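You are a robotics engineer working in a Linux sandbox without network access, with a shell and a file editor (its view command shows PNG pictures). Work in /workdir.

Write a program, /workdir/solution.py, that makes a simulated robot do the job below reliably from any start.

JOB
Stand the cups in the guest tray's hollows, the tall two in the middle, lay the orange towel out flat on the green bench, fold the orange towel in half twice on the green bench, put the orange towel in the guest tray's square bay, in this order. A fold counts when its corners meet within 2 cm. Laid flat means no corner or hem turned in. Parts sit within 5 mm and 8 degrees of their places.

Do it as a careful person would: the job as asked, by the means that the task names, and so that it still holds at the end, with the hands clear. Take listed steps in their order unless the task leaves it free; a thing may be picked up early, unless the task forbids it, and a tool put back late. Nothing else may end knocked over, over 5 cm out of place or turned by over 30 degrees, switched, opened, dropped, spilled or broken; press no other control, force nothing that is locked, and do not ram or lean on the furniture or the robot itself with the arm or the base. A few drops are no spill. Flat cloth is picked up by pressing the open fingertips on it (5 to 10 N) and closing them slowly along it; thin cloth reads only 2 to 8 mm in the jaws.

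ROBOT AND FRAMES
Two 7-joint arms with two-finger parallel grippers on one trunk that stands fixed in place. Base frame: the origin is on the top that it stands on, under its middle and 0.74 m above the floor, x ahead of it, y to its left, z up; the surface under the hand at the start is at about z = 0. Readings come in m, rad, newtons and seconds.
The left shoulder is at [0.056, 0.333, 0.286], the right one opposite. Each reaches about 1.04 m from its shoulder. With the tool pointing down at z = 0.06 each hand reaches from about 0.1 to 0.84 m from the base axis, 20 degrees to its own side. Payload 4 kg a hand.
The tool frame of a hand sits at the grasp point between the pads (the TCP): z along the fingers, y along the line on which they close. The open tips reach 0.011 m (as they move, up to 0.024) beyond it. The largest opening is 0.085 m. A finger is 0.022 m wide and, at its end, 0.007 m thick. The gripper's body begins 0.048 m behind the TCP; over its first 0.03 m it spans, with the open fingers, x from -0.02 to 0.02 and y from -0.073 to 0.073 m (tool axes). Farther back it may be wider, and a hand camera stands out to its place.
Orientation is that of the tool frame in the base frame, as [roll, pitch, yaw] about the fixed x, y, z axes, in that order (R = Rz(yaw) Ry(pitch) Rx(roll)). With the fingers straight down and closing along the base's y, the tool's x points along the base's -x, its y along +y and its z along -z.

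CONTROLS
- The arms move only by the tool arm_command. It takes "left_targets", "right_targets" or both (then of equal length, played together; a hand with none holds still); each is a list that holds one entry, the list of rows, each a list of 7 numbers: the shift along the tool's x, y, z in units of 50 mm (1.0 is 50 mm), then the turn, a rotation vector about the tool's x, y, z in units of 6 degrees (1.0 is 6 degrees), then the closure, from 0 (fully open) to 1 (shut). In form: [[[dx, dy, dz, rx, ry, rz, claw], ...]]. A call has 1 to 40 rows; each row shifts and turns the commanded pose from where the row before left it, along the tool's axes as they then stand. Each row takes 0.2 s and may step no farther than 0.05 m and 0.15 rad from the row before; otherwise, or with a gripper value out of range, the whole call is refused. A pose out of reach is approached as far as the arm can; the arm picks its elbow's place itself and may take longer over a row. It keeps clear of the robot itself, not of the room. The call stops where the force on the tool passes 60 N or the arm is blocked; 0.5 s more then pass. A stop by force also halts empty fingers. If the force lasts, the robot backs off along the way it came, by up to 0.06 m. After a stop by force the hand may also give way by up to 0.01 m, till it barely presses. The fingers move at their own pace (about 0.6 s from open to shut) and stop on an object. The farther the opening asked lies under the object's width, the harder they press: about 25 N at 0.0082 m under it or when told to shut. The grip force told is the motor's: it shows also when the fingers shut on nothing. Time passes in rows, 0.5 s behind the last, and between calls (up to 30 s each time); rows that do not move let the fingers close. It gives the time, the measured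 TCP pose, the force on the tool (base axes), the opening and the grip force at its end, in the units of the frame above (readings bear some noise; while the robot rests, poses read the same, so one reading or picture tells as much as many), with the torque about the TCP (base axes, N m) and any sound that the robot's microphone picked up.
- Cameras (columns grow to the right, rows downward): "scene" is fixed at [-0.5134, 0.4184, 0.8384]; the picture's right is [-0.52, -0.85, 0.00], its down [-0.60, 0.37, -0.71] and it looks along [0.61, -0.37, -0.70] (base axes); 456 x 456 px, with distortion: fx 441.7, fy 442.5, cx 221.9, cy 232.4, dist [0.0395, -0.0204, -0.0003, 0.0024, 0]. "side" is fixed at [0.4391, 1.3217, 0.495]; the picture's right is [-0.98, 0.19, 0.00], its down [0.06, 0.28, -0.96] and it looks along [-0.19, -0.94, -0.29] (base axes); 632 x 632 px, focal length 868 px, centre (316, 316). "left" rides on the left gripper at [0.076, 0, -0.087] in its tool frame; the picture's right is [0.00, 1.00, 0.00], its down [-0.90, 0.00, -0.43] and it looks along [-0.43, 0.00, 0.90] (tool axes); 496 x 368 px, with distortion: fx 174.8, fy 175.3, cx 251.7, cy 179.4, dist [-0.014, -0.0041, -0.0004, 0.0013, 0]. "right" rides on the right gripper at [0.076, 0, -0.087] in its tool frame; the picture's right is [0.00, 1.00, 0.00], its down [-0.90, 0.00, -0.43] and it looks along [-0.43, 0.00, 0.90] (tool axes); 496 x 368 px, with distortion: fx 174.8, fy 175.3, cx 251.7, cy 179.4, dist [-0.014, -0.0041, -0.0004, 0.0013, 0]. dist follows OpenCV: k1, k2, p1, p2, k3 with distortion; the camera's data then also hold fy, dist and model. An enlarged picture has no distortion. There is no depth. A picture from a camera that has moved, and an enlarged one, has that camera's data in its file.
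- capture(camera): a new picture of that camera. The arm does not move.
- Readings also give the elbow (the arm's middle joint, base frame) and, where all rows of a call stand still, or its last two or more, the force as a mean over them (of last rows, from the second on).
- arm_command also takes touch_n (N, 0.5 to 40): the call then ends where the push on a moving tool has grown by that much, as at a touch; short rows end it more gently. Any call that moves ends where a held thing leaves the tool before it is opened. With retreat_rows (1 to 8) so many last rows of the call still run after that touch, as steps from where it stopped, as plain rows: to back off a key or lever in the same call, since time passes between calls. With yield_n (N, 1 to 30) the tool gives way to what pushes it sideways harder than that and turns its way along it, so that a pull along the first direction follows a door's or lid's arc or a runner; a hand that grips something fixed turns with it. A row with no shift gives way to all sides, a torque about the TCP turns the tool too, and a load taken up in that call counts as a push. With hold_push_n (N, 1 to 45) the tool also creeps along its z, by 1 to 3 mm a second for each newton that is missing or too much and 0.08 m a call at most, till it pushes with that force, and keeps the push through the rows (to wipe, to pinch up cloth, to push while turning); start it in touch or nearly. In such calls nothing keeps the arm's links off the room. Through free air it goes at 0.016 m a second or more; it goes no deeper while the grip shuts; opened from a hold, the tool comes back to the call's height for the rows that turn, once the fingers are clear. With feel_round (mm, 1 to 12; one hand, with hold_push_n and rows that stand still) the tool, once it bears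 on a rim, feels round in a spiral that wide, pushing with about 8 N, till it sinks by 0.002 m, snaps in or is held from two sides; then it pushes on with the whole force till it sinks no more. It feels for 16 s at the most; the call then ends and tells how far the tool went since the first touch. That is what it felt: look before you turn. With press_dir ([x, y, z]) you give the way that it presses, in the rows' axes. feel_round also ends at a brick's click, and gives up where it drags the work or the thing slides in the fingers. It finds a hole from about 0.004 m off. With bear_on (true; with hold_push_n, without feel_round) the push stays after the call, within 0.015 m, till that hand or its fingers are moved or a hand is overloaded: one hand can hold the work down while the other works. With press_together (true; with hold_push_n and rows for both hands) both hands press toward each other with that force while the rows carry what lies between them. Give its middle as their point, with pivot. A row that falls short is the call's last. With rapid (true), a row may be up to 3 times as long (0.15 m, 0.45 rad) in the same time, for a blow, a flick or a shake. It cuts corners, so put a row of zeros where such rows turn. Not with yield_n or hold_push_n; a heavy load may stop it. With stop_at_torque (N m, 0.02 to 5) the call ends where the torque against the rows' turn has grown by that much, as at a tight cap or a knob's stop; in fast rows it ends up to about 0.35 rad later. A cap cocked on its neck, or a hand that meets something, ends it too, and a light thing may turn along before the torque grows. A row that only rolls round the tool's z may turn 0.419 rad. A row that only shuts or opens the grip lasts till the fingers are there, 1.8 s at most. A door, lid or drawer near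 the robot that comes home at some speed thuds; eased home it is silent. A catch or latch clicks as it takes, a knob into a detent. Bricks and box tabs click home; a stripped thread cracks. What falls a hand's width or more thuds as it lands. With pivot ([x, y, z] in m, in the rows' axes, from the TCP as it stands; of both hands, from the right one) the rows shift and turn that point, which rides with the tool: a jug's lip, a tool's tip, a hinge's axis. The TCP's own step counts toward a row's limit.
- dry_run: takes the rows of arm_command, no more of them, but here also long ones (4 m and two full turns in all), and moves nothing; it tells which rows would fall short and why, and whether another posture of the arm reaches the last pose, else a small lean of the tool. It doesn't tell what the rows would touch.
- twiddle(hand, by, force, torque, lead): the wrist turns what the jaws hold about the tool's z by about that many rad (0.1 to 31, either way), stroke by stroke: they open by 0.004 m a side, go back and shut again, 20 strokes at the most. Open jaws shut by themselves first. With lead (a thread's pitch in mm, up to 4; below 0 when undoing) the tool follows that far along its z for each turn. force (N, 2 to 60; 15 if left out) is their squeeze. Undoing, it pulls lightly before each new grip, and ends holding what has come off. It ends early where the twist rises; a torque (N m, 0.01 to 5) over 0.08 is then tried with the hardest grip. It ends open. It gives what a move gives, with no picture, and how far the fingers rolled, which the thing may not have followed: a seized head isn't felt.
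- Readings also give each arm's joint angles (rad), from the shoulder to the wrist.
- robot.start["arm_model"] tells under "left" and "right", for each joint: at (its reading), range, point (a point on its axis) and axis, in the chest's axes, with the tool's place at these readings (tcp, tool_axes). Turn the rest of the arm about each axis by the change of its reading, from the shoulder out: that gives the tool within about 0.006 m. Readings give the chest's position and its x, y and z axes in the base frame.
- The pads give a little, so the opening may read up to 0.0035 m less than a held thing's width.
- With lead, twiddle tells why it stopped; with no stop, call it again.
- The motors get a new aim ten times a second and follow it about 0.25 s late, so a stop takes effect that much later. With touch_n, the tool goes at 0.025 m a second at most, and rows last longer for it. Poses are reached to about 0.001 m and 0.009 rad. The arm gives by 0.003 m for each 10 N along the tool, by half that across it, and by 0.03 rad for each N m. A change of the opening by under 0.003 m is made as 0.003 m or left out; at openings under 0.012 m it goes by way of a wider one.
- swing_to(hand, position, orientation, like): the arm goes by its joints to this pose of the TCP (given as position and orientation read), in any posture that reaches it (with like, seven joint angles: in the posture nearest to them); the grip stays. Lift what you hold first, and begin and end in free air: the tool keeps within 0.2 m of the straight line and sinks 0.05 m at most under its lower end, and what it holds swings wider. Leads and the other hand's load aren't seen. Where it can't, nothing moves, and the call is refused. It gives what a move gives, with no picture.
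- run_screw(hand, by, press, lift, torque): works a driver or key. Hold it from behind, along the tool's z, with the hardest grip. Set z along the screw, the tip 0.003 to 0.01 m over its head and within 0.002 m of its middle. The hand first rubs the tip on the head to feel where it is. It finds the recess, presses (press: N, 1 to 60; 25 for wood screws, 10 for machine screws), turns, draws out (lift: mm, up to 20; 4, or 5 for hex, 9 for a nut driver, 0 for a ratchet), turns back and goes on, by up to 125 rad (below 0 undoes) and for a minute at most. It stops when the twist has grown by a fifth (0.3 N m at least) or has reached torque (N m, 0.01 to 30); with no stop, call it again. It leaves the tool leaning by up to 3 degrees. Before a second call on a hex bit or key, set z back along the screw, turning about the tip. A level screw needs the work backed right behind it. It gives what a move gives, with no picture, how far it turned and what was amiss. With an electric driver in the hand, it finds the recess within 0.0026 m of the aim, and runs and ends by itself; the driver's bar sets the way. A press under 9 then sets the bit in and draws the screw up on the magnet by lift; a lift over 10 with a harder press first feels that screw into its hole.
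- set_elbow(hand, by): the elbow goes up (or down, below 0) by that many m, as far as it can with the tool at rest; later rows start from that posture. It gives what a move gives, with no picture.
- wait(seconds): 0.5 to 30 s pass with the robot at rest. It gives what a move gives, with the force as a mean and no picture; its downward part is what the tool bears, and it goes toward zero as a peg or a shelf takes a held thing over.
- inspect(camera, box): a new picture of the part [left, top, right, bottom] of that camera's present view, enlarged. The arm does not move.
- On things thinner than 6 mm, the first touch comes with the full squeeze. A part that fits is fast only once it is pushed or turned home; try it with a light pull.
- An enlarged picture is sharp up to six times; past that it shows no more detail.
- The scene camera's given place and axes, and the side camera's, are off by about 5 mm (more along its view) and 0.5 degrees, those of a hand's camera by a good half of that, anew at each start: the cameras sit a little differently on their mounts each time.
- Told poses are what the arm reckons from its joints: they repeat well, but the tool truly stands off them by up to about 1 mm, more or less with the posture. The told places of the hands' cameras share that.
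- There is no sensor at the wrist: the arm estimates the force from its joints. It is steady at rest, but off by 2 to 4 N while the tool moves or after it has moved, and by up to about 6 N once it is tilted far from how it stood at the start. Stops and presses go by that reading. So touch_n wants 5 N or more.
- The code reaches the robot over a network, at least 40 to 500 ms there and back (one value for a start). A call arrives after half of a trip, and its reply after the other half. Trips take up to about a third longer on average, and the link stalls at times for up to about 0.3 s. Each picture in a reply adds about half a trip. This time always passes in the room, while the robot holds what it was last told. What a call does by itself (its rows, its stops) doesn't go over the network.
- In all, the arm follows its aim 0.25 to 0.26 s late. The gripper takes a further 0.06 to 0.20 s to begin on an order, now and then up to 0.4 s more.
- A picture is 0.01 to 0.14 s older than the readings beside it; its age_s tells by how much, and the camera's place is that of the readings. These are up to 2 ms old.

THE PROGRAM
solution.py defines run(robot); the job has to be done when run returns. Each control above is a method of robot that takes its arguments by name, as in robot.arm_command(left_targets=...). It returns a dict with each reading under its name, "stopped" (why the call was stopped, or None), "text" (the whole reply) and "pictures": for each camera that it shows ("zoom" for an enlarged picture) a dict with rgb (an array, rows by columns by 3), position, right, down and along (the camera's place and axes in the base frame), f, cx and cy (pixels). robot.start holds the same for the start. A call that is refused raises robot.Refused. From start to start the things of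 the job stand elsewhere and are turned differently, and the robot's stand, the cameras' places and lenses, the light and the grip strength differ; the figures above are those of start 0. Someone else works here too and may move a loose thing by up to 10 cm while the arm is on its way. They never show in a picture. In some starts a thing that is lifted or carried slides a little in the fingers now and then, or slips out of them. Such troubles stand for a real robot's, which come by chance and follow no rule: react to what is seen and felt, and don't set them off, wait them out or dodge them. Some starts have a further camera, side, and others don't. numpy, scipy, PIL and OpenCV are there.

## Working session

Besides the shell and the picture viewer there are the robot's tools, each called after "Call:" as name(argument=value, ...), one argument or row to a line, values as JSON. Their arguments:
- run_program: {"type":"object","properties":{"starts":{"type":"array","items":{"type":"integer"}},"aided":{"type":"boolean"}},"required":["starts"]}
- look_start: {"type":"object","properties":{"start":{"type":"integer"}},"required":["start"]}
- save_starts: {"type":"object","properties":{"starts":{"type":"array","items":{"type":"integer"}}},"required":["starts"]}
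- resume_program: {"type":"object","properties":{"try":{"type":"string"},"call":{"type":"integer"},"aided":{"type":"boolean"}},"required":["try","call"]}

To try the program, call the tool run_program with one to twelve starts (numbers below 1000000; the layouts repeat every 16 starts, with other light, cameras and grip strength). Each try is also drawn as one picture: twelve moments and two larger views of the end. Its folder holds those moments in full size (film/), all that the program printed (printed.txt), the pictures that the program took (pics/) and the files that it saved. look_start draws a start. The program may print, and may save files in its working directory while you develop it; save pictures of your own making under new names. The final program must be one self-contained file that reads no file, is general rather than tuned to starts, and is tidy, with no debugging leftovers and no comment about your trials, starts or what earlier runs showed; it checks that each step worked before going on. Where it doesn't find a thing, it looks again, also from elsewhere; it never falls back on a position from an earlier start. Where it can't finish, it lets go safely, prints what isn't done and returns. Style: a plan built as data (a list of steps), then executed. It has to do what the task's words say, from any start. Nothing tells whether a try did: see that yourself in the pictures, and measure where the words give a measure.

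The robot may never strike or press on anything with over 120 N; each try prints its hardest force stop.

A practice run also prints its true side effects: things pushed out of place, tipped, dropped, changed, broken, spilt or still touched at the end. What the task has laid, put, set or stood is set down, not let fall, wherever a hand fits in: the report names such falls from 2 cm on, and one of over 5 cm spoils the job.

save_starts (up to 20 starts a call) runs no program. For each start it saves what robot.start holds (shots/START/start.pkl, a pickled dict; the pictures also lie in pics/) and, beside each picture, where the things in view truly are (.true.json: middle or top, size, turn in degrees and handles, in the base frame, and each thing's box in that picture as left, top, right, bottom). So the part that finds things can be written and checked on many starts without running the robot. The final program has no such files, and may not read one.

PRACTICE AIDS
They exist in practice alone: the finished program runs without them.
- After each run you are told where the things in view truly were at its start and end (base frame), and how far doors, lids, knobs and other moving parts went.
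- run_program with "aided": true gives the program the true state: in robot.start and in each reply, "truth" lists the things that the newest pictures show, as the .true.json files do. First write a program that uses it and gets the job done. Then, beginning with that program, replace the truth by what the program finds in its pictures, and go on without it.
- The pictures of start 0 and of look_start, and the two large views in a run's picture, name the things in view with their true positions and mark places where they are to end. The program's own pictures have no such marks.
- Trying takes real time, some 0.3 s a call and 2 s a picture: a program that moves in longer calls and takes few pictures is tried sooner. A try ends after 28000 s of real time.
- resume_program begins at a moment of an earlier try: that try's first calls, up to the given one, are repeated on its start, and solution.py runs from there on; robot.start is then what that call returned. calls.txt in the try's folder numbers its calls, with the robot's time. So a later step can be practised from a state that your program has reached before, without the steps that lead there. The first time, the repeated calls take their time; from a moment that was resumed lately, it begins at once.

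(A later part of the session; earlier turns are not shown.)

```bash
cd /workdir; cat src/20_tray.py src/22_cups.py src/24_cupmove.py src/26_cupdo.py
```

```text
# ---------------------------------------------------------------- seeing the tray

TRAY_HALF = np.array([0.132, 0.122])
TRAY_SIDES = np.array([[1.0, 0], [0, 1], [-1, 0], [0, -1]])
TRAY_TOP, HOLLOW_FLOOR, BAY_FLOOR = 0.018, 0.01, 0.006
BAY, BAY_HALF = np.array([0.032, 0.0]), np.array([0.09, 0.11])
HOLLOWS = ((-0.094, -0.027, 0.0175), (-0.094, 0.027, 0.0175), (-0.094, -0.088, 0.0225), (-0.094, 0.088, 0.0225))  # x, y, radius


@dataclass(frozen=True)
class Tray:
    """The tray, by its middle and the direction from its hollows to its bay."""
    centre: np.ndarray
    yaw: float

    @property
    def axes(self):
        return np.array([toward(self.yaw), leftward(toward(self.yaw))])

    @property
    def bay(self):
        return self.place(BAY)

    def place(self, local):
        return self.centre + np.asarray(local) @ self.axes

    def local(self, xy):
        return (xy - self.centre) @ self.axes.T

    def covers(self, xy, margin):
        return np.all(np.abs(self.local(xy)) < TRAY_HALF + margin, axis=-1)

    def in_bay(self, xy, margin):
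        return np.all(np.abs(self.local(xy) - BAY) < BAY_HALF + margin, axis=-1)

    def floor(self, xy):
        """The height at which a cup would stand at this place."""
        if min(dist(self.local(xy), hollow[:2]) for hollow in HOLLOWS) < 0.006:
            return HOLLOW_FLOOR
        return BAY_FLOOR if self.in_bay(xy, -0.01) else TRAY_TOP if self.covers(xy, 0.0) else 0.0


def spot_tray(picture, centre):
    """The wooden rectangle of the tray's size on the green bench, roughly; or None."""
    view = TopView(picture, centre, 0.48, TRAY_TOP, 0.004)
    wood = view.seen & (view.red > 0.2) & (view.red < 0.46) & (view.yellow > 0.1)
    offsets, best = view.cell * (np.stack(np.indices((101, 101)), axis=-1) - 50), (0.55, None)
    for yaw in np.radians(range(0, 180, 3)):
        covers = Tray(np.zeros(2), yaw).covers
        rim, round_it = covers(offsets, 0) & ~covers(offsets, -0.016), covers(offsets, 0.02) & ~covers(offsets, 0.004)
        score = cv2.filter2D(np.float32(wood), -1, np.float32(rim / rim.sum() - round_it / round_it.sum()), borderType=cv2.BORDER_CONSTANT)
        if score.max() > best[0]:
            best = score.max(), Tray(view.grid.reshape(-1, 2)[score.argmax()], yaw)
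    return best[1]


def tray_border(picture, tray, search):
    """Where wood meets bench near the tray's sides in an enlarged picture, as rows of column, row, height and side."""
    rows, out = [], np.arange(-search - 0.004, search + 0.004, 0.0004)
    for side, (outward, half) in enumerate(zip(TRAY_SIDES, np.tile(TRAY_HALF, 2))):
        z = 0.0 if tray.local(picture.position[:2]) @ outward > half else TRAY_TOP
        along = np.linspace(-0.108, 0.108, 37)[:, None, None] * leftward(outward)
        points = at_height(tray.place(along + (half + out)[:, None] * outward), z)
        rgb, seen = picture.sample(points)
        red, yellow = (ndimage.gaussian_filter1d(tint(rgb), 2) for tint in (redness, yellowness))
        fall = np.maximum(-np.gradient(red + yellow, axis=1), 1e-6)
        likely = (red[:, :-18] - red[:, 18:] > 0.24) & (yellow[:, :-18] - yellow[:, 18:] > 0.1) & seen[:, :-18] & seen[:, 18:]
        for i in np.flatnonzero(likely.sum(axis=1) > 4):
            k = 9 + np.argmax(fall[i, 9:-9] * likely[i])
            point = np.average(points[i, k - 6:k + 7], axis=0, weights=fall[i, k - 6:k + 7] ** 2)
            rows.append((*picture.project(point), z, side))
    return np.reshape(rows, (-1, 4))


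def border_errors(picture, tray, border):
    sides = border[:, 3].astype(int)
    local = tray.local(picture.on_plane(border[:, :2], border[:, 2]))
    return np.sum(local * TRAY_SIDES[sides], axis=1) - TRAY_HALF[sides % 2]


def fit_tray(shots, tray, mount, calibrate=False):
    """The tray, and with `calibrate` also the camera's mount, that best fit its border in these enlarged pictures.
    The tray is None where the pictures do not show it there."""
    leeway = np.array([0.01, 0.01, 0.1, 0.0005] + [0.003 * calibrate] * 3 + [0.005 * calibrate] * 3)

    def changed(steps):
        by = steps * leeway
        return Tray(tray.centre + by[:2], tray.yaw + by[2]), by[3], mount + by[4:]

    def errors(steps):
        moved, swell, mounted = changed(steps)
        return np.concatenate([border_errors(Picture(shot, mounted), moved, border) - swell for shot, border in zip(shots, borders)])

    steps = np.zeros(10)
    for search in (0.014, 0.005, 0.003):
        moved, _, mounted = changed(steps)
        borders = [tray_border(Picture(shot, mounted), moved, search) for shot in shots]
        across = np.bincount(np.vstack(borders)[:, 3].astype(int) % 2, minlength=2)
        if across.min() < 10:
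            return None, mount
        steps = least_squares(lambda s: np.append(np.arcsinh(errors(s) / 0.0006) / 2, s), steps).x
    good = all(len(border) > 20 for border in borders) and np.mean(np.abs(errors(steps)) < 0.0012) > 0.85
    note('FIT', np.std(errors(steps)), steps[3] * leeway[3], [len(b) for b in borders], good)  # DEV
    return changed(steps)[::2] if good else (None, mount)


def hollows_show(picture, tray):
    """How clearly the rims of the hollows show at their places."""
    ring = toward(np.linspace(0, 2 * np.pi, 40, endpoint=False)).T
    rims = [np.vstack([[x, y] + (radius + out) * ring for x, y, radius in HOLLOWS]) for out in (0.003, -0.003)]
    outside, inside = np.log(picture.sample(at_height(tray.place(rims), TRAY_TOP))[0][..., 0] + 3)
    return np.mean(np.clip(np.abs(outside - inside), 0, 0.15))


def find_tray(picture, rough, mount):
    """The tray in an enlarged picture, from its rough place; or None."""
    fits = [fit_tray([picture.data], Tray(rough.centre, rough.yaw + turn), mount)[0] for turn in (0, np.pi / 2)]
    trays = [Tray(tray.centre, wrap(tray.yaw + turn)) for tray in fits if tray for turn in (0, np.pi)]
    return max(trays, key=lambda tray: hollows_show(picture, tray), default=None)


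TRAY_VANTAGES = ((0.42, 0.25), (0.42, -0.05), (0.4, 0.5), (0.45, -0.3), (0.28, 0.15))
CALIBRATION_VIEWS = (((0.0, 0.0), 0.3, 4.7), ((-0.05, -0.09), 0.22, 3.1), ((0.0, 0.0), 0.14, 1.6),
                     ((-0.09, 0.05), 0.24, 1.6), ((0.0, 0.0), 0.22, 0.3))  # place on the tray, height, turn


def tray_picture(rig, tray):
    return rig.close_up(square(tray.centre, 0.17, 0.0))


def search_tray(rig, vantages):
    for spot in vantages:
        rig.look_from(spot, 0.3)
        rough = spot_tray(rig.picture(), spot)
        if rough:
            rig.look_from(rough.centre, 0.28)
            tray = find_tray(tray_picture(rig, rough), rough, rig.mount)
            if tray:
                return tray
    raise Trouble("the tray is nowhere to be seen")


def measure_tray(job):
    """Find the tray and view it from all round, which also tells how the hand's camera sits on its mount."""
    rig, last, job.tray = job.rig, job.tray, None
    tray = search_tray(rig, ((last.centre,) if last else ()) + TRAY_VANTAGES)
    shots = []
    for place, z, turn in CALIBRATION_VIEWS[::1 if rig.wrist_turn("left", rig.pose["left"]) > 2.5 else -1]:
        rig.look_from(tray.place(place), z, turn)
        shots.append(tray_picture(rig, tray).data)
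    job.tray, mount = fit_tray(shots, tray, np.zeros(6), calibrate=True)
    if job.tray is None:
        raise Trouble("the views of the tray do not agree")
    rig.mount = mount
    note('TRAY', job.tray.centre, np.degrees(job.tray.yaw), 1000 * mount); things(rig, 'tray')  # DEV


def look_at_tray(job, place, z, turn=None):
    """An enlarged picture from over this place on the tray, which is measured anew if it has been moved."""
    for _ in range(3):
        if job.tray:
            job.rig.look_from(job.tray.place(place), z, turn)
            picture = tray_picture(job.rig, job.tray)
            now = fit_tray([picture.data], job.tray, job.rig.mount)[0]
            if now and dist(now.centre, job.tray.centre) + 0.1 * abs(now.yaw - job.tray.yaw) < 0.003:
                return picture
        measure_tray(job)
    raise Trouble("the tray is not seen twice at one place")

# ---------------------------------------------------------------- seeing the cups

@dataclass(frozen=True)
class Kind:
    name: str
    radius: float
    height: float
    lip: float                       # height of the bright line of its rim
    hold: float                      # height over the cup's foot of the lowest point of the fingers that hold it


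TALL, LOW = Kind("tall", 0.018, 0.05, 0.0494, 0.018), Kind("low", 0.024, 0.028, 0.026, 0.012)


@dataclass(frozen=True, eq=False)
class Cup:
    """An upright cup, by the middle of its foot."""
    kind: Kind
    xy: np.ndarray
    z: float = 0.0

    @property
    def top(self):
        return self.z + self.kind.height

    @property
    def balls(self):
        """Small balls round its outside."""
        ring = self.xy + self.kind.radius * toward(np.linspace(0, 2 * np.pi, 16, endpoint=False)).T
        return at_height(np.vstack([at_height(ring, self.z), at_height(ring, self.top)]), 0.0)

    def grip(self, heading, lean, opening):
        """The pose whose pads, closing, meet the cup's sides near the rim."""
        z = self.z + self.kind.hold + 0.011 * abs(np.sin(lean))
        contact = min(self.top - 0.001, z + 0.02)
        return Pose(self.xy - (contact - z) * np.tan(lean) * toward(heading), z, heading, opening, lean)


def seats(tray):
    """The cups as they are to stand in the tray."""
    return [Cup(TALL if radius < 0.02 else LOW, tray.place([x, y]), HOLLOW_FLOOR) for x, y, radius in HOLLOWS]


def rim_scores(view, radius):
    """For each cell of a top view, how well a white cup's rim of this radius fits round it (1 at best)."""
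    rgb = cv2.GaussianBlur(view.rgb, (0, 0), 0.0005 / view.cell)
    light = np.log(rgb.sum(axis=-1) + 10)
    white = np.clip((view.red - view.yellow) / 0.2, 0, 1) * (view.red < 0.24) * (rgb.mean(axis=-1) > 0.3 * view.bench.mean())
    white = np.float32(white * view.seen)

    def beside(field, offset):
        move = np.float32([[1, 0, offset[1] / view.cell], [0, 1, offset[0] / view.cell]])
        return cv2.warpAffine(field, move, field.shape[::-1], flags=cv2.INTER_LINEAR | cv2.WARP_INVERSE_MAP)

    ways, score = toward(np.linspace(0, 2 * np.pi, 24, endpoint=False)).T, 0.0
    for way in ways:
        rim, inside, outside = (radius - 0.0014) * way, (radius - 0.0055) * way, (radius + 0.0022) * way
        rim_light, rim_white = beside(light, rim), beside(white, rim)
        ridge = np.tanh((rim_light - beside(light, inside)) / 0.15)
        edge = np.tanh((rim_light - beside(light, outside)) / 0.25 + rim_white - beside(white, outside))
        score += rim_white * (ridge * beside(white, inside) + edge) / 2
    return score / len(ways)


def see_cups(picture, centre, half, z=0.0, kinds=(TALL, LOW), least=0.55):
    """The cups that stand at height z in this part of a picture, each with its score, the clearest first."""
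    found = []
    for kind in kinds:
        view = TopView(picture, centre, half + 0.03, z + kind.lip)
        score = rim_scores(view, kind.radius)
        for cell in np.argwhere((score > least) & (score == ndimage.maximum_filter(score, 31))):
            near = np.maximum(score[cell[0] - 3:cell[0] + 4, cell[1] - 3:cell[1] + 4] - 0.7 * score[tuple(cell)], 0)
            if near.shape == (7, 7):
                found.append((float(score[tuple(cell)]), Cup(kind, view.place(cell - 3 + ndimage.center_of_mass(near)), z)))
    return clearest(found)


def clearest(found):
    """Of scored sightings that overlap, the best."""
    found = sorted(found, key=lambda pair: -pair[0])
    return [(score, cup) for k, (score, cup) in enumerate(found) if all(dist(cup.xy, other.xy) > 0.034 for _, other in found[:k])]

# ---------------------------------------------------------------- planning the cups' ways

# Upright cylinders (x, y, radius, top): the left arm's foot, and the trunk's foot, bracket and pole.
ROBOT_POSTS = [(0.06, 0.33, 0.052, 0.36), (0.0, 0.0, 0.05, 0.11), (0.056, 0.011, 0.02, 0.11), (0.056, -0.011, 0.02, 0.11),
               (-0.02, 0.0, 0.035, 1.0)]
CUP_LEANS = np.radians([0, 8, -8, 16, -16, 23, -23, 30, 35, 40, 45])
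CUP_HEADINGS = np.radians(range(-135, 480, 10))
CARRY_HEIGHTS = (0.011, 0.029, 0.047, 0.069)
HOVER = 0.085                        # height of the fingertips that clears every cup


class Surroundings:
    """What the left hand has to keep clear of among the cups."""

    def __init__(self, tray, cups):
        self.tray = tray
        self.posts = np.array(ROBOT_POSTS + [(*cup.xy, cup.kind.radius, cup.top) for cup in cups])

    def gaps(self, balls):
        """The room between these balls and each post, and lastly the tray."""
        beside = np.hypot(balls[:, :1] - self.posts[:, 0], balls[:, 1:2] - self.posts[:, 1]) - self.posts[:, 2]
        beside = np.column_stack([beside, (np.abs(self.tray.local(balls[:, :2])) - TRAY_HALF).max(axis=1)])
        above = balls[:, 2:3] - np.append(self.posts[:, 3], TRAY_TOP)
        return (np.hypot(np.maximum(beside, 0), np.maximum(above, 0)) - balls[:, 3:]).min(axis=0)

    def crowding(self, balls):
        """A cost for the lack of room round these balls; infinite where they touch something."""
        gaps = self.gaps(balls)
        return np.inf if gaps.min() < 0.002 else float(np.sum(np.maximum(1 - gaps / 0.018, 0) ** 2))


@lru_cache(200)
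def grips_in_reach(rig, cup, lean, play):
    """The grips with this lean that the left hand can come to, each with the balls that it sweeps on its way in."""
    grips = []
    for heading in CUP_HEADINGS:
        grip = cup.grip(heading, lean, 2 * cup.kind.radius + play)
        if rig.reaches("left", grip) and rig.reaches("left", grip.drawn_back(HOVER)):
            way = [grip.drawn_back(z) for z in np.linspace(grip.z, HOVER, 4)]
            grips.append((grip, np.vstack([part for p in way for part in (p.balls, p.finger_balls)])))
    return grips


def free_grips(rig, cup, around, lean, play):
    """Those of them that touch nothing, as (cost, pose). Reaching behind the robot costs extra."""
    grips = [(around.crowding(swept) + 3 * max(-swept[:, 0].min(), 0), grip)
             for grip, swept in grips_in_reach(rig, cup, lean, play)]
    return [grip for grip in grips if grip[0] < np.inf]


def carrying_way(rig, cup, take, put, around, wider):
    """A way for the hand from one grip to the other that keeps the cup low, as (cost, poses), or None."""
    ends = [p.but(z=take.z - cup.z, opening=2 * cup.kind.radius) for p in (take, put)]
    count = 8 + int(40 * dist(take.xy, put.xy) + 8 * abs(put.heading - take.heading))
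    way = [ends[0]] + [rig.round_shoulder("left", *ends, f / count, wider) for f in range(1, count)] + [ends[1]]
    heights = []
    for pose in way:
        held = Cup(cup.kind, pose.xy + dist(cup.xy, take.xy) * np.sign(take.lean) * toward(pose.heading))
        balls = np.vstack([pose.balls, pose.finger_balls, held.balls])
        heights.append(next((z for z in CARRY_HEIGHTS if around.gaps(balls + [0, 0, z, 0]).min() > 0.007), None))
        if heights[-1] is None or rig.wrist_bend("left", pose) < LEAST_BEND:
            return None
    heights = ndimage.maximum_filter1d(heights, 3)
    return 12 * (heights.max() + heights.mean()) + 2 * abs(wider), [p.shifted(up=z) for p, z in zip(way, heights)]


@dataclass
class CupMove:
    cost: float
    cup: Cup
    goal: Cup
    take: Pose = None
    way: list = None
    put: Pose = None


def plan_cup(rig, cup, goal, around):
    """The easiest move of a cup to its goal, with the left hand at one lean all the way, which keeps it upright."""
    pairs, best = [], CupMove(100.0, cup, goal)
    for lean in CUP_LEANS:
        takes, puts = free_grips(rig, cup, around, lean, 0.02), free_grips(rig, goal, around, lean, 0.012)
        pairs += sorted(((a + b + 0.4 * abs(lean) + 0.1 * abs(put.heading - take.heading), take, put)
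                         for (a, take), (b, put) in product(takes, puts)), key=lambda pair: pair[0])[:8:4]
    for (cost, take, put), wider in product(sorted(pairs, key=lambda pair: pair[0]), (0, -0.04, 0.04, -0.08)):
        if cost + 0.5 + 2 * abs(wider) < best.cost:
            carry = carrying_way(rig, cup, take, put, around, wider)
            if carry and cost + carry[0] < best.cost:
                best = CupMove(cost + carry[0], cup, goal, take, carry[1], put)
    return best


def plan_cups(rig, tray, loose, seated):
    """The moves that take the loose cups to the free hollows of their kinds, in the easiest order."""
    def by_kind_and_bearing(cups):
        return sorted(cups, key=lambda cup: (cup.kind.name, bearing(cup.xy - rig.shoulder["left"][:2])))

    goals = by_kind_and_bearing(seat for seat in seats(tray) if all(dist(seat.xy, cup.xy) > 0.01 for cup in seated))
    pairs = list(zip(by_kind_and_bearing(loose), goals))

    @lru_cache(None)
    def move(index, before):
        others = [pair[i in before] for i, pair in enumerate(pairs) if i != index]
        return plan_cup(rig, *pairs[index], Surroundings(tray, seated + others))

    plans = ([move(index, frozenset(order[:k])) for k, index in enumerate(order)] for order in permutations(range(len(pairs))))
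    return min(plans, key=lambda plan: sum(move.cost * (1.01 - 0.001 * k) for k, move in enumerate(plan)))

# ---------------------------------------------------------------- standing the cups in the tray

CUP_VANTAGES = ((-1.3, 0.22, 1.57), (-0.4, 0.22, 1.57), (0.5, 0.22, 1.57), (1.2, 0.22, 1.57), (0.0, 0.3, 3.1),
                (-0.9, 0.3, 3.1), (-1.2, 0.45, 3.1), (-0.8, 0.5, 1.57), (-1.3, 0.22, 4.7))  # bearing, distance, turn
SQUEEZE = 0.009                      # how far under a cup's width the jaws aim
FEELING = [np.zeros(2)] + [0.0022 * toward(angle) for angle in np.radians([0, 180, 60, 240, 120, 300])]


def sightings(picture, tray, centre, half):
    """The scored cups in this part of a picture, on the bench or on the tray."""
    found = [pair for pair in see_cups(picture, centre, half) if not tray.covers(pair[1].xy, 0.02)]
    for _, cup in see_cups(picture, tray.centre, 0.17, HOLLOW_FLOOR):
        if tray.covers(cup.xy, 0.02):
            found += see_cups(picture, cup.xy, 0.015, tray.floor(cup.xy), [cup.kind])[:1]
    return found


def sits_in(cup, seat):
    return cup.kind is seat.kind and dist(cup.xy, seat.xy) < 0.004


def look_at_cups(job):
    """Look till two cups of each kind are seen, and sort them into those in their hollows and the loose ones."""
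    rig = job.rig
    picture = look_at_tray(job, (-0.07, 0.0), 0.2)
    found = sightings(picture, job.tray, job.tray.centre, 0.2)
    job.seated = [seat for seat in seats(job.tray) if any(sits_in(cup, seat) for _, cup in found)]
    keep(rig, 'row', picture)  # DEV
    if len(job.seated) == len(HOLLOWS):
        turn = rig.wrist_turn("left", rig.pose["left"])
        picture = look_at_tray(job, (-0.07, 0.0), 0.18, turn + (2.5 if turn < np.pi else -2.5))
        found = sightings(picture, job.tray, job.tray.centre, 0.2)
        job.seated = [seat for seat in seats(job.tray) if any(sits_in(cup, seat) for _, cup in found)]
        keep(rig, 'row', picture)  # DEV
    for angle, out, turn in CUP_VANTAGES:
        cups = [cup for _, cup in clearest(found) if all(dist(cup.xy, seat.xy) > 0.02 for seat in job.seated)]
        missing = {kind: 2 - sum(seat.kind is kind for seat in job.seated) for kind in (TALL, LOW)}
        job.loose = [cup for kind, count in missing.items() for cup in [c for c in cups if c.kind is kind][:count]]
        if len(job.seated + job.loose) == len(HOLLOWS):
            note('SEEN', len(job.seated), [(round(s, 2), c.kind.name[0], np.round(c.xy, 4).tolist(), c.z) for s, c in clearest(found)]); things(rig, 'seen')  # DEV
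            return
        spot = rig.shoulder["left"][:2] + out * toward(angle)
        rig.look_from(spot, 0.22, turn)
        picture = rig.close_up(square(spot, 0.2, 0.0))
        found += sightings(picture, job.tray, spot, 0.3)
        keep(rig, 'survey', picture)  # DEV
    raise Trouble("not all four cups are seen standing")


def open_and_leave(rig, opening):
    apart = rig.pose["left"].but(opening=opening)
    rig.go("left", apart, apart, apart, apart.drawn_back(HOVER))


def take_cup(rig, move):
    """Grip the cup, after a last look from just over it. Gives how far off the planned place the grip is."""
    cup, width = move.cup, 2 * move.cup.kind.radius
    rig.travel({"left": move.take.drawn_back(HOVER)})
    picture = rig.close_up(square(cup.xy, 0.055, cup.top))
    keep(rig, 'hover', picture)  # DEV
    seen = see_cups(picture, cup.xy, 0.006, cup.z, [cup.kind])
    if not seen:
        raise Trouble("the cup is no longer at its place")
    grip = move.take.shifted(seen[0][1].xy - cup.xy)
    rig.go("left", grip.drawn_back(cup.top + 0.012))
    if rig.go("left", grip, touch_n=7):
        rig.go("left", grip.drawn_back(HOVER))
        raise Trouble("the fingers touched something on their way round the cup")
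    rig.go("left", *[grip.but(opening=width + more) for more in (0.006, 0.0, -SQUEEZE, -SQUEEZE, -SQUEEZE)])
    note('WIDTH', rig.width('left'), grip.xy - move.take.xy); things(rig, 'shut')  # DEV
    check_hold(rig, move)


def check_hold(rig, move):
    if abs(rig.width("left") - 2 * move.cup.kind.radius + 0.001) > 0.004:
        open_and_leave(rig, move.take.opening)
        raise Trouble("the cup is not in the fingers")


def carry_cup(rig, move, way):
    opening = rig.pose["left"].opening
    rig.go("left", *[p.but(opening=opening) for p in way], step=0.02)
    note('WIDTH', rig.width('left')); things(rig, 'over')  # DEV
    check_hold(rig, move)


def lower_cup(rig, put):
    """Lower the held cup till it bears on something; gives how far over the pose `put` that is."""
    put = put.but(opening=rig.pose["left"].opening)
    rig.go("left", put.but(z=max(rig.pose["left"].z, put.z + 0.012)), step=0.01)
    rig.go("left", put.shifted(up=-0.003), step=0.002, touch_n=6)
    note('PUT', rig.read_pose("left").z - put.z); things(rig, 'down')  # DEV
    return rig.read_pose("left").z - put.z


def feel_into_hollow(rig, move):
    """Lower the cup at the hollow's place, and round it if it bears on the rim; tells whether it went in."""
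    for offset in FEELING:
        if lower_cup(rig, move.put.shifted(offset)) < 0.004:
            return True
        rig.go("left", rig.pose["left"].shifted(up=0.004))
        check_hold(rig, move)
    return False


def seat_a_cup(job):
    """Take the cup that is best taken next to its hollow. If it does not go in, it is stood back where it was."""
    rig = job.rig
    move = plan_cups(rig, job.tray, job.loose, job.seated)[0]
    if move.take is None:
        raise Trouble("the hand has no room to take a cup")
    note('MOVE', move.cup.kind.name, move.cup.xy, move.goal.xy, np.degrees([move.take.lean, move.take.heading, move.put.heading]), move.cost)  # DEV
    take_cup(rig, move)
    carry_cup(rig, move, [rig.pose["left"].but(z=move.way[0].z)] + move.way)
    if not feel_into_hollow(rig, move):
        carry_cup(rig, move, [p.shifted(up=0.008) for p in move.way[::-1]])
        lower_cup(rig, move.take)
    open_and_leave(rig, move.put.opening)
```

```bash
cd /workdir; cat src/30_outline.py src/40_cloth.py src/45_spread.py
```

```text
# ---------------------------------------------------------------- seeing the towel

TOWEL_SIDE = 0.275


class Outline:
    """The towel's outline on a top view, counter-clockwise in steps of 2 mm."""

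    def __init__(self, view, mask):
        self.view, self.mask = view, mask
        self.area = mask.sum() * view.cell ** 2
        self.centre = view.grid[mask].mean(axis=0)
        self.whole = not (ndimage.binary_dilation(mask, iterations=3) & ~ndimage.binary_erosion(view.seen)).any()
        contours, _ = cv2.findContours(mask.astype(np.uint8), cv2.RETR_EXTERNAL, cv2.CHAIN_APPROX_NONE)
        line = view.place(max(contours, key=len)[:, 0, ::-1])
        if cv2.contourArea(line.astype(np.float32), True) < 0:
            line = line[::-1]
        line = ndimage.gaussian_filter1d(line, 1.0, axis=0, mode="wrap")
        line = np.vstack([line, line[:1]])
        run = np.concatenate([[0], np.cumsum(np.linalg.norm(np.diff(line, axis=0), axis=1))])
        self.line = np.stack([np.interp(np.arange(0, run[-1], 0.002), run, line[:, k]) for k in (0, 1)], axis=1)

    def angles(self, steps):
        """The inner angle at each point of the outline, between the points so many steps before and after."""
        ahead, behind = np.roll(self.line, -steps, 0) - self.line, np.roll(self.line, steps, 0) - self.line
        return (np.arctan2(behind[:, 1], behind[:, 0]) - np.arctan2(ahead[:, 1], ahead[:, 0])) % (2 * np.pi)

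    def tips(self):
        """Indices of the points where the outline comes to a tip."""
        angle = (self.angles(7) + self.angles(14)) / 2
        sharpest = ndimage.minimum_filter1d(angle, 21, mode="wrap")
        return np.flatnonzero((angle == sharpest) & (angle < np.radians(140)))

    def inward(self, index):
        near = self.line[np.arange(index - 16, index + 17) % len(self.line)]
        return unit(near.mean(axis=0) - self.line[index])

    def stretch(self, first, last):
        return self.line[np.arange(first, first + (last - first) % len(self.line) + 1) % len(self.line)]

    @cached_property
    def quad(self):
        return fit_quad(self.line)

    @cached_property
    def corners(self):
        """The points of the outline that are nearest to the quad's corners."""
        return self.line[np.linalg.norm(self.line[:, None] - self.quad, axis=-1).argmin(axis=0)]

    @property
    def sides(self):
        return np.linalg.norm(np.roll(self.corners, -1, 0) - self.corners, axis=1)

    @property
    def lacks(self):
        """For each corner of the quad, how far short of it the cloth ends."""
        return np.linalg.norm(self.corners - self.quad, axis=1)

    @property
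    def bluntness(self):
        """The same, with more added where the cloth does not come to a square tip, as where a corner is turned in."""
        near = np.linalg.norm(self.line - self.corners[:, None], axis=-1) < 0.012
        return self.lacks + 0.03 * (np.where(near, self.angles(8), np.pi).min(axis=1) - np.radians(100))

    def cover(self, points):
        """The share of each row of points that lies on cloth."""
        return self.view.value(self.mask, points).mean(axis=-1)


def find_towel(view, tray):
    """The outline of the largest orange patch on the bench or the tray, or None. The wood is near that colour, so over
    the tray only a full orange counts."""
    strong = opened((view.red > 0.45) & (view.yellow > 0.1) & view.seen, max(1, round(0.004 / view.cell)))
    weak = (view.red > 0.24) & (view.yellow > -0.05) & view.seen
    wood = tray.covers(view.grid, 0.012)
    weak &= ~wood | (ndimage.binary_dilation(strong, disc(max(1, round(0.003 / view.cell)))) & (view.red > 0.42))
    ground = wood | (np.abs(view.red - view.yellow) < 0.12) & (np.abs(view.red) < 0.12)
    labels, count = ndimage.label(opened(weak, 1))
    seeds = np.bincount(labels[strong], minlength=count + 1)[1:] * view.cell ** 2
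    for label in 1 + np.argsort(-seeds)[:np.sum(seeds > 0.003)]:
        mask = ndimage.binary_fill_holes(labels == label)
        round_it = (cv2.dilate(np.uint8(mask), disc(round(0.015 / view.cell))) > 0) & ~mask & view.seen
        if ground[round_it].mean() > 0.4:
            return Outline(view, mask)
    return None


TOWEL_VANTAGES = ((0.42, -0.12), (0.4, 0.15), (0.35, -0.35), (0.25, -0.05), (0.45, 0.4))


def towel_from(job, spot, half, z):
    """The towel's outline in an enlarged picture round this spot, or None."""
    job.rig.look_from(np.array([min(spot[0] + 0.02, 0.5), max(spot[1], -0.15)]), 0.33, 0.7)
    picture = job.rig.close_up(square(spot, half, 0.0))
    towel = find_towel(TopView(picture, spot, half + 0.03, z), job.tray)
    if towel and towel.area < 0.035 and not job.folds:
        return find_towel(TopView(picture, spot, half + 0.03, 0.012), job.tray)
    return towel


def look_at_towel(job):
    """Take the towel's whole outline: where it was left, or else wherever it is found."""
    z = 0.002 + 0.002 * job.folds
    for spot, half in [job.towel_left] * bool(job.towel_left) + [(np.array(spot), 0.32) for spot in TOWEL_VANTAGES]:
        towel = towel_from(job, spot, half, z)
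        for _ in range(2):
            if towel and (half > 0.25 or not towel.whole):
                half = 0.2
                towel = towel_from(job, towel.centre, half, z)
        if towel and towel.whole:
            job.towel, job.towel_left = towel, (towel.centre, 0.2)
            seen_towel(job)  # DEV
            return
    raise Trouble("the towel is nowhere to be seen")


def rank_edges(outline):
    """Pairs of tips, likeliest first, that may be the two ends of one hem."""
    tips, angle = outline.tips(), outline.angles(14)
    ranked = []
    for first, last in permutations(tips, 2):
        a, b = outline.line[first], outline.line[last]
        between, span = outline.stretch(first, last), dist(a, b)
        if span < 0.15 or 0.002 * len(between) > 1.6 * span:
            continue
        inward = (between - a) @ leftward(unit(b - a))
        crooked = 0.5 * np.abs(inward).mean() + 2.5 * np.maximum(inward, 0).mean()
        blunt = sum(max(0.0, angle[i] - np.radians(95)) for i in (first, last))
        misfit = max(0.4 * (TOWEL_SIDE - span), 2 * (span - TOWEL_SIDE - 0.008), 0)
        ranked.append((crooked + 0.03 * blunt + misfit, first, last))
    return sorted(ranked)


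def fit_quad(line):
    """The four corners, counter-clockwise, where straight lines along an outline's four sides meet."""
    corners = cv2.boxPoints(cv2.minAreaRect((1000 * line).astype(np.float32))).astype(float) / 1000
    if cv2.contourArea(corners.astype(np.float32), True) < 0:
        corners = corners[::-1]
    for band in (0.03, 0.012, 0.006):
        sides = []
        for a, b in zip(corners, np.roll(corners, -1, 0)):
            along = (line - a) @ unit(b - a) / dist(a, b)
            near = line[(along > 0.12) & (along < 0.88) & (np.abs((line - a) @ leftward(unit(b - a))) < band)]
            if len(near) < 10:
                near = np.array([a, b])
            dx, dy, x, y = cv2.fitLine((1000 * near).astype(np.float32), cv2.DIST_L1, 0, 0.01, 0.001).ravel()
            sides.append([-dy, dx, (dx * y - dy * x) / 1000])
        sides = np.array(sides, float)
        corners = np.array([np.linalg.lstsq(sides[[k - 1, k], :2], sides[[k - 1, k], 2], rcond=None)[0] for k in range(4)])
    return corners

# ---------------------------------------------------------------- handling cloth

LAYER = 0.0012                       # thickness of one layer of the towel
STACK = 0.0034                       # of four layers under the fingertips
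PRESS = 0.003                        # how far under the touch the fingertips aim, for about 6 N
CLOSING = 0.007                      # how far the jaws close in one row of a pinch


def together(ways, index):
    return {h: way[index] for h, way in ways.items()}


def press_on(rig, poses, height, depth=PRESS):
    """Bring the fingertips down on cloth that they touch at about this height; gives the poses that press on it."""
    rig.approach({h: p.but(z=ABOVE) for h, p in poses.items()})
    rig.move({h: [p.but(z=height + above) for above in (0.018, 0.006, -0.0027)] for h, p in poses.items()}, pressing=True)
    return {h: p.but(z=rig.read_pose(h).z - depth) for h, p in poses.items()}


def pinch(rig, grips, stays=None, height=LAYER, lift=0.025):
    """Press the open fingertips on the cloth and close them along it; gives the hands that then hold it.
    `stays` points to each hand's finger that stays in place; without it, both move."""
    rows = round(max(p.opening for p in grips.values()) / CLOSING)
    ways = {}
    for h, start in press_on(rig, grips, height).items():
        shut = (start.shifted(stays[h] * start.opening / 2) if stays else start).but(opening=0.0)
        ways[h] = [start.blend(shut, f) for f in np.linspace(0, 1, rows + 1)] + [shut.shifted(up=up) for up in (PRESS, 0.005, 0.01, lift)]
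    rig.move(ways)
    note('HELD', [rig.width(h) for h in grips]); show(rig, 'pinched')  # DEV
    return [h for h in grips if holds(rig, h)]


def holds(rig, hand):
    return rig.width(hand) > 0.4 * LAYER


def smooth_out(rig, openings, stays=None, height=LAYER):
    """Let go with the fingertips pressed on the cloth, which draws the pinched ridge flat."""
    rows = max(4, round(max(openings.values()) / 0.009))
    ways = {}
    for h, opening in openings.items():
        shut = rig.pose[h].but(z=height - 0.0012, roll=0.0)
        apart = (shut.shifted(-stays[h] * opening / 2) if stays else shut).but(opening=opening)
        ways[h] = rig.eased(h, [shut.blend(apart, f) for f in np.linspace(0, 1, rows + 1)]
                            + [apart.shifted(up=up) for up in (0.002, 0.02, 0.08)])
    rig.move(ways)
    show(rig, 'released')  # DEV


def inner_fingers(grips):
    """For each hand, the way to its finger that is nearer to the other hand."""
    middle = np.mean([p.xy for p in grips.values()], axis=0)
    across = {h: leftward(toward(p.heading)) for h, p in grips.items()}
    return {h: across[h] * np.sign(across[h] @ (middle - p.xy)) for h, p in grips.items()}

# ---------------------------------------------------------------- laying the towel flat

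PINCH = 0.035                        # opening of the jaws for a pinch of one layer
HANG = 0.305                         # height from which the towel hangs free by an edge
HANG_BY_CORNER = 0.41
LAYING = ((0.0, 0.275), (0.02, 0.254), (0.085, 0.236), (0.135, 0.19), (0.28, 0.043), (0.29, 0.03))  # run, height
LANDING = ((0.0, 0.0, 0.02), (-0.004, 0.012, 0.002), (0.04, 0.0, 0.002))  # onward, inward, height


def spots_near(outline, index, heading):
    """Grips near a tip of the outline that have cloth under and between both fingers, with their costs."""
    pad = np.array(list(product((-0.009, -0.003, 0.003, 0.009), (PINCH / 2 + 0.002, PINCH / 2 + 0.008))))
    between = np.array(list(product((-0.009, 0, 0.009), np.linspace(-PINCH / 2, PINCH / 2, 7))))
    offsets = 0.003 * np.array(list(product(range(-18, 19), repeat=2)))
    places = outline.line[index] + offsets[np.argsort(np.linalg.norm(offsets, axis=1))]
    spots = []
    for turn in np.radians(range(-75, 76, 15)):
        axes = np.array([toward(heading + turn), leftward(toward(heading + turn))])
        covered = [outline.cover(places[:, None] + part @ axes) for part in (between, pad, -pad)]
        good = places[(covered[0] > 0.95) & (covered[1] > 0.7) & (covered[2] > 0.7)]
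        spots += [(dist(place, outline.line[index]) + 0.006 * abs(turn), Pose(place, 0.0, heading + turn, PINCH))
                  for place in good[:41:40]]
    return sorted(spots, key=lambda spot: spot[0])


@dataclass
class Edge:
    """An edge of the towel to lift it by: the outline's points at its ends, by hand."""
    outline: Outline
    ends: dict
    inward: np.ndarray
    clean: bool

    @property
    def middle(self):
        return self.outline.line[list(self.ends.values())].mean(axis=0)

    @property
    def along(self):
        return unit(self.outline.line[self.ends["left"]] - self.outline.line[self.ends["right"]])

    @property
    def heading(self):
        return bearing(self.along) - np.pi / 2

    @property
    def onward(self):
        """Whether the edge gets laid away from the robot (1) or toward it (-1), so that the same face stays up."""
        return -np.sign(self.inward @ toward(self.heading))

    def spots(self, hand):
        if not self.clean:
            return spots_near(self.outline, self.ends[hand], self.heading)
        end, along = self.outline.line[self.ends[hand]], -SIDE[hand] * self.along
        return [(deeper, Pose(end + (0.025 + deeper) * along + (0.012 + deeper / 2) * self.inward, 0.0, self.heading, PINCH))
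                for deeper in (0.0, 0.009, 0.018)]

    def way(self, hand, grip, centre):
        """The poses of one hand: pinch, turn the edge square to the robot, hang, lay down."""
        half = dist(*self.outline.line[list(self.ends.values())]) / 2 - 0.04
        start = centre - [0.2 if self.onward > 0 else -0.165, 0]
        across = leftward(toward(grip.heading))
        shut = grip.shifted(-SIDE[hand] * np.sign(across @ self.along) * across * self.clean * PINCH / 2).but(opening=0.0)
        turning = [Pose((1 - f) * self.middle + f * start + SIDE[hand] * half * leftward(toward((1 - f) * self.heading)),
                        0.11 + f * (HANG - 0.11), grip.heading - f * self.heading, 0.0, (1 - f) * grip.lean)
                   for f in np.linspace(0, 1, 4)]
        return [grip, shut] + turning + [turning[-1].shifted([self.onward * run, 0]).but(z=z) for run, z in LAYING]


@dataclass
class Laid:
    """What the hands know of the edge that they laid down last."""
    middle: np.ndarray
    onward: float
    trusted: bool                    # it was a single hem, and laying it once more is worth a try

    def is_same(self, edge):
        return dist(edge.middle, self.middle) < 0.06


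def likely_edges(outline, laid):
    """The outline's edges, those first that most likely are one hem from corner to corner."""
    edges = []
    for cost, first, last in rank_edges(outline):
        a, b = outline.line[first], outline.line[last]
        ends = dict(zip(("right", "left"), sorted((first, last), key=lambda i: bearing(outline.line[i] + [0.1, 0]))))
        edge = Edge(outline, ends, leftward(unit(b - a)), cost < 0.012 and dist(a, b) > 0.25)
        if laid and laid.is_same(edge):
            cost += -0.01 if laid.trusted else 0.04
        edges.append((cost + 0.003 * edge.clean * abs(edge.heading), edge))
    return [edge for _, edge in sorted(edges, key=lambda pair: pair[0])]


def held_apart(ways, span):
    """These ways, with the hands so far apart from the lift on."""
    middles = [(p.xy + q.xy) / 2 for p, q in zip(*ways.values())]
    return {h: way[:2] + [p.but(xy=m + span / 2 * unit(p.xy - m)) for p, m in zip(way[2:], middles[2:])] for h, way in ways.items()}


def plan_spread(rig, edge, centre, allowed):
    """The cheapest pair of ways for this edge that keeps the arms apart, or None."""
    choices = {h: [] for h in HANDS}
    for h in HANDS:
        spots = [spot for spot in edge.spots(h) if allowed(spot[1])][:10]
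        for (cost, grip), lean in product(spots, (0, 0.12, -0.12, 0.24, -0.24)):
            choices[h] += [(cost + 0.04 * effort, way) for effort, way in rig.fits(h, edge.way(h, grip.but(lean=lean), centre))]
    slack = 0.006 if edge.clean else 0.0
    return rig.easiest_pair(choices, lambda ways: held_apart(ways, dist(ways["left"][1].xy, ways["right"][1].xy) + slack))


def spread(job, edge, ways):
    """Lift the towel by both ends of an edge, draw that edge taut and lay the towel down, dragging it out."""
    rig, grips = job.rig, together(ways, 0)
    holding = pinch(rig, grips, inner_fingers(grips) if edge.clean else None)
    if len(holding) < 2:
        job.missed += [grips[h].xy for h in HANDS if h not in holding]
        return smooth_out(rig, {h: 0.04 for h in HANDS}, inner_fingers(grips))
    hem = edge.clean and max(rig.width(h) for h in HANDS) < 2.3 * LAYER
    job.towel_left = job.work, 0.2
    again = job.laid is not None and job.laid.is_same(edge)
    job.missed, job.laid = [], Laid((ways["left"][-1].xy + ways["right"][-1].xy) / 2, edge.onward, hem and not again)
    rig.move({h: way[2:6] for h, way in ways.items()}, step=0.035)
    show(rig, 'hang')  # DEV
    if not edge.clean and all(holds(rig, h) for h in HANDS):
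        rig.move({h: way[5:6] for h, way in held_apart(ways, 0.29).items()}, step=0.003, touch_n=6)
        ways = held_apart(ways, dist(rig.pose["left"].xy, rig.pose["right"].xy) - 0.002)
        note('SPAN', dist(rig.pose["left"].xy, rig.pose["right"].xy))  # DEV
    holding = [h for h in HANDS if holds(rig, h)]
    if len(holding) == 2:
        rig.move({h: rig.eased(h, way[6:]) for h, way in ways.items()}, step=0.025)
        rig.move({h: rig.eased(h, [way[-1].shifted([edge.onward * onward, -SIDE[h] * inward]).but(z=z) for onward, inward, z in LANDING])
                  for h, way in ways.items()}, step=0.008)
        smooth_out(rig, {h: PINCH for h in HANDS}, inner_fingers(rig.pose))
    elif holding:
        job.laid, hand = None, holding[0]
        rig.park(OTHER[hand])
        rig.go(hand, *rig.eased(hand, held_apart(ways, 0.12)[hand][6:]), step=0.025)
        smooth_out(rig, {hand: PINCH})


def hang_out(job, tips):
    """Lift the towel by its top layer at one of these tips, so that it falls open, and lay it down at length."""
    rig, towel = job.rig, job.towel
    start = job.work - [0.23, 0]
    for index, hand in product(tips, ("right", "left")):
        outward = -towel.inward(index)
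        spots = [spot for _, spot in spots_near(towel, index, bearing(outward) + np.pi / 2) if job.allows(spot)]
        if not spots:
            continue
        grip = spots[0].but(opening=PINCH - 0.004)
        shut = grip.but(opening=0.0)
        hanging = shut.but(xy=start, z=HANG_BY_CORNER, heading=grip.heading - wrap(bearing(outward)))
        laying = ((0.02, 0.36), (0.08, 0.32), (0.36, 0.016), (0.38, 0.006))
        way = rig.fit(hand, [grip, shut.but(z=0.2), shut.blend(hanging, 0.5).but(xy=job.work, z=0.36), hanging]
                      + [hanging.shifted([run, 0]).but(z=z) for run, z in laying])
        if way:
            break
    else:
        raise Trouble("no hand gets to a corner of the towel")
    if pinch(rig, {hand: way[0]}):
        job.missed, job.laid, job.open_corner, job.towel_left = [], None, None, (job.work, 0.22)
        rig.go(hand, *way[1:], step=0.03)
    else:
        job.missed.append(grip.xy)
    smooth_out(rig, {hand: PINCH})


def lies_flat(job):
    """Whether the towel shows its full square. The more it has been handled, the more waviness is let pass."""
    towel, slack = job.towel, min(max(job.passes - 4, 0) / 5, 1.0)
    return (towel.area > 0.0728 - 0.002 * slack and towel.bluntness.max() < 0.013 + 0.003 * slack
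            and towel.sides.min() > 0.26 - 0.008 * slack)


def flatten(job):
    """One go at the towel: spread it by an edge or, where that gets no further, let it fall open from a corner."""
    towel, job.folds = job.towel, 0
    job.passes += 1
    job.idle = 0 if towel.area > min(job.most_seen + 0.003, 0.07) else job.idle + 1
    job.most_seen = max(job.most_seen, towel.area)
    if towel.area > 0.024 or job.open_corner is None:
        for edge in likely_edges(towel, job.laid) if job.idle < 3 or job.missed else []:
            ways = plan_spread(job.rig, edge, job.work, job.allows)
            if ways:
                job.open_corner = None
                seen_plan(job, edge, ways)  # DEV
                return spread(job, edge, ways)
    sharpness = towel.angles(14) if job.open_corner is None else np.linalg.norm(towel.line - job.open_corner, axis=1)
    job.most_seen = 0.0
    note('HANGOUT')  # DEV
    hang_out(job, sorted(towel.tips(), key=lambda index: sharpness[index]))
```

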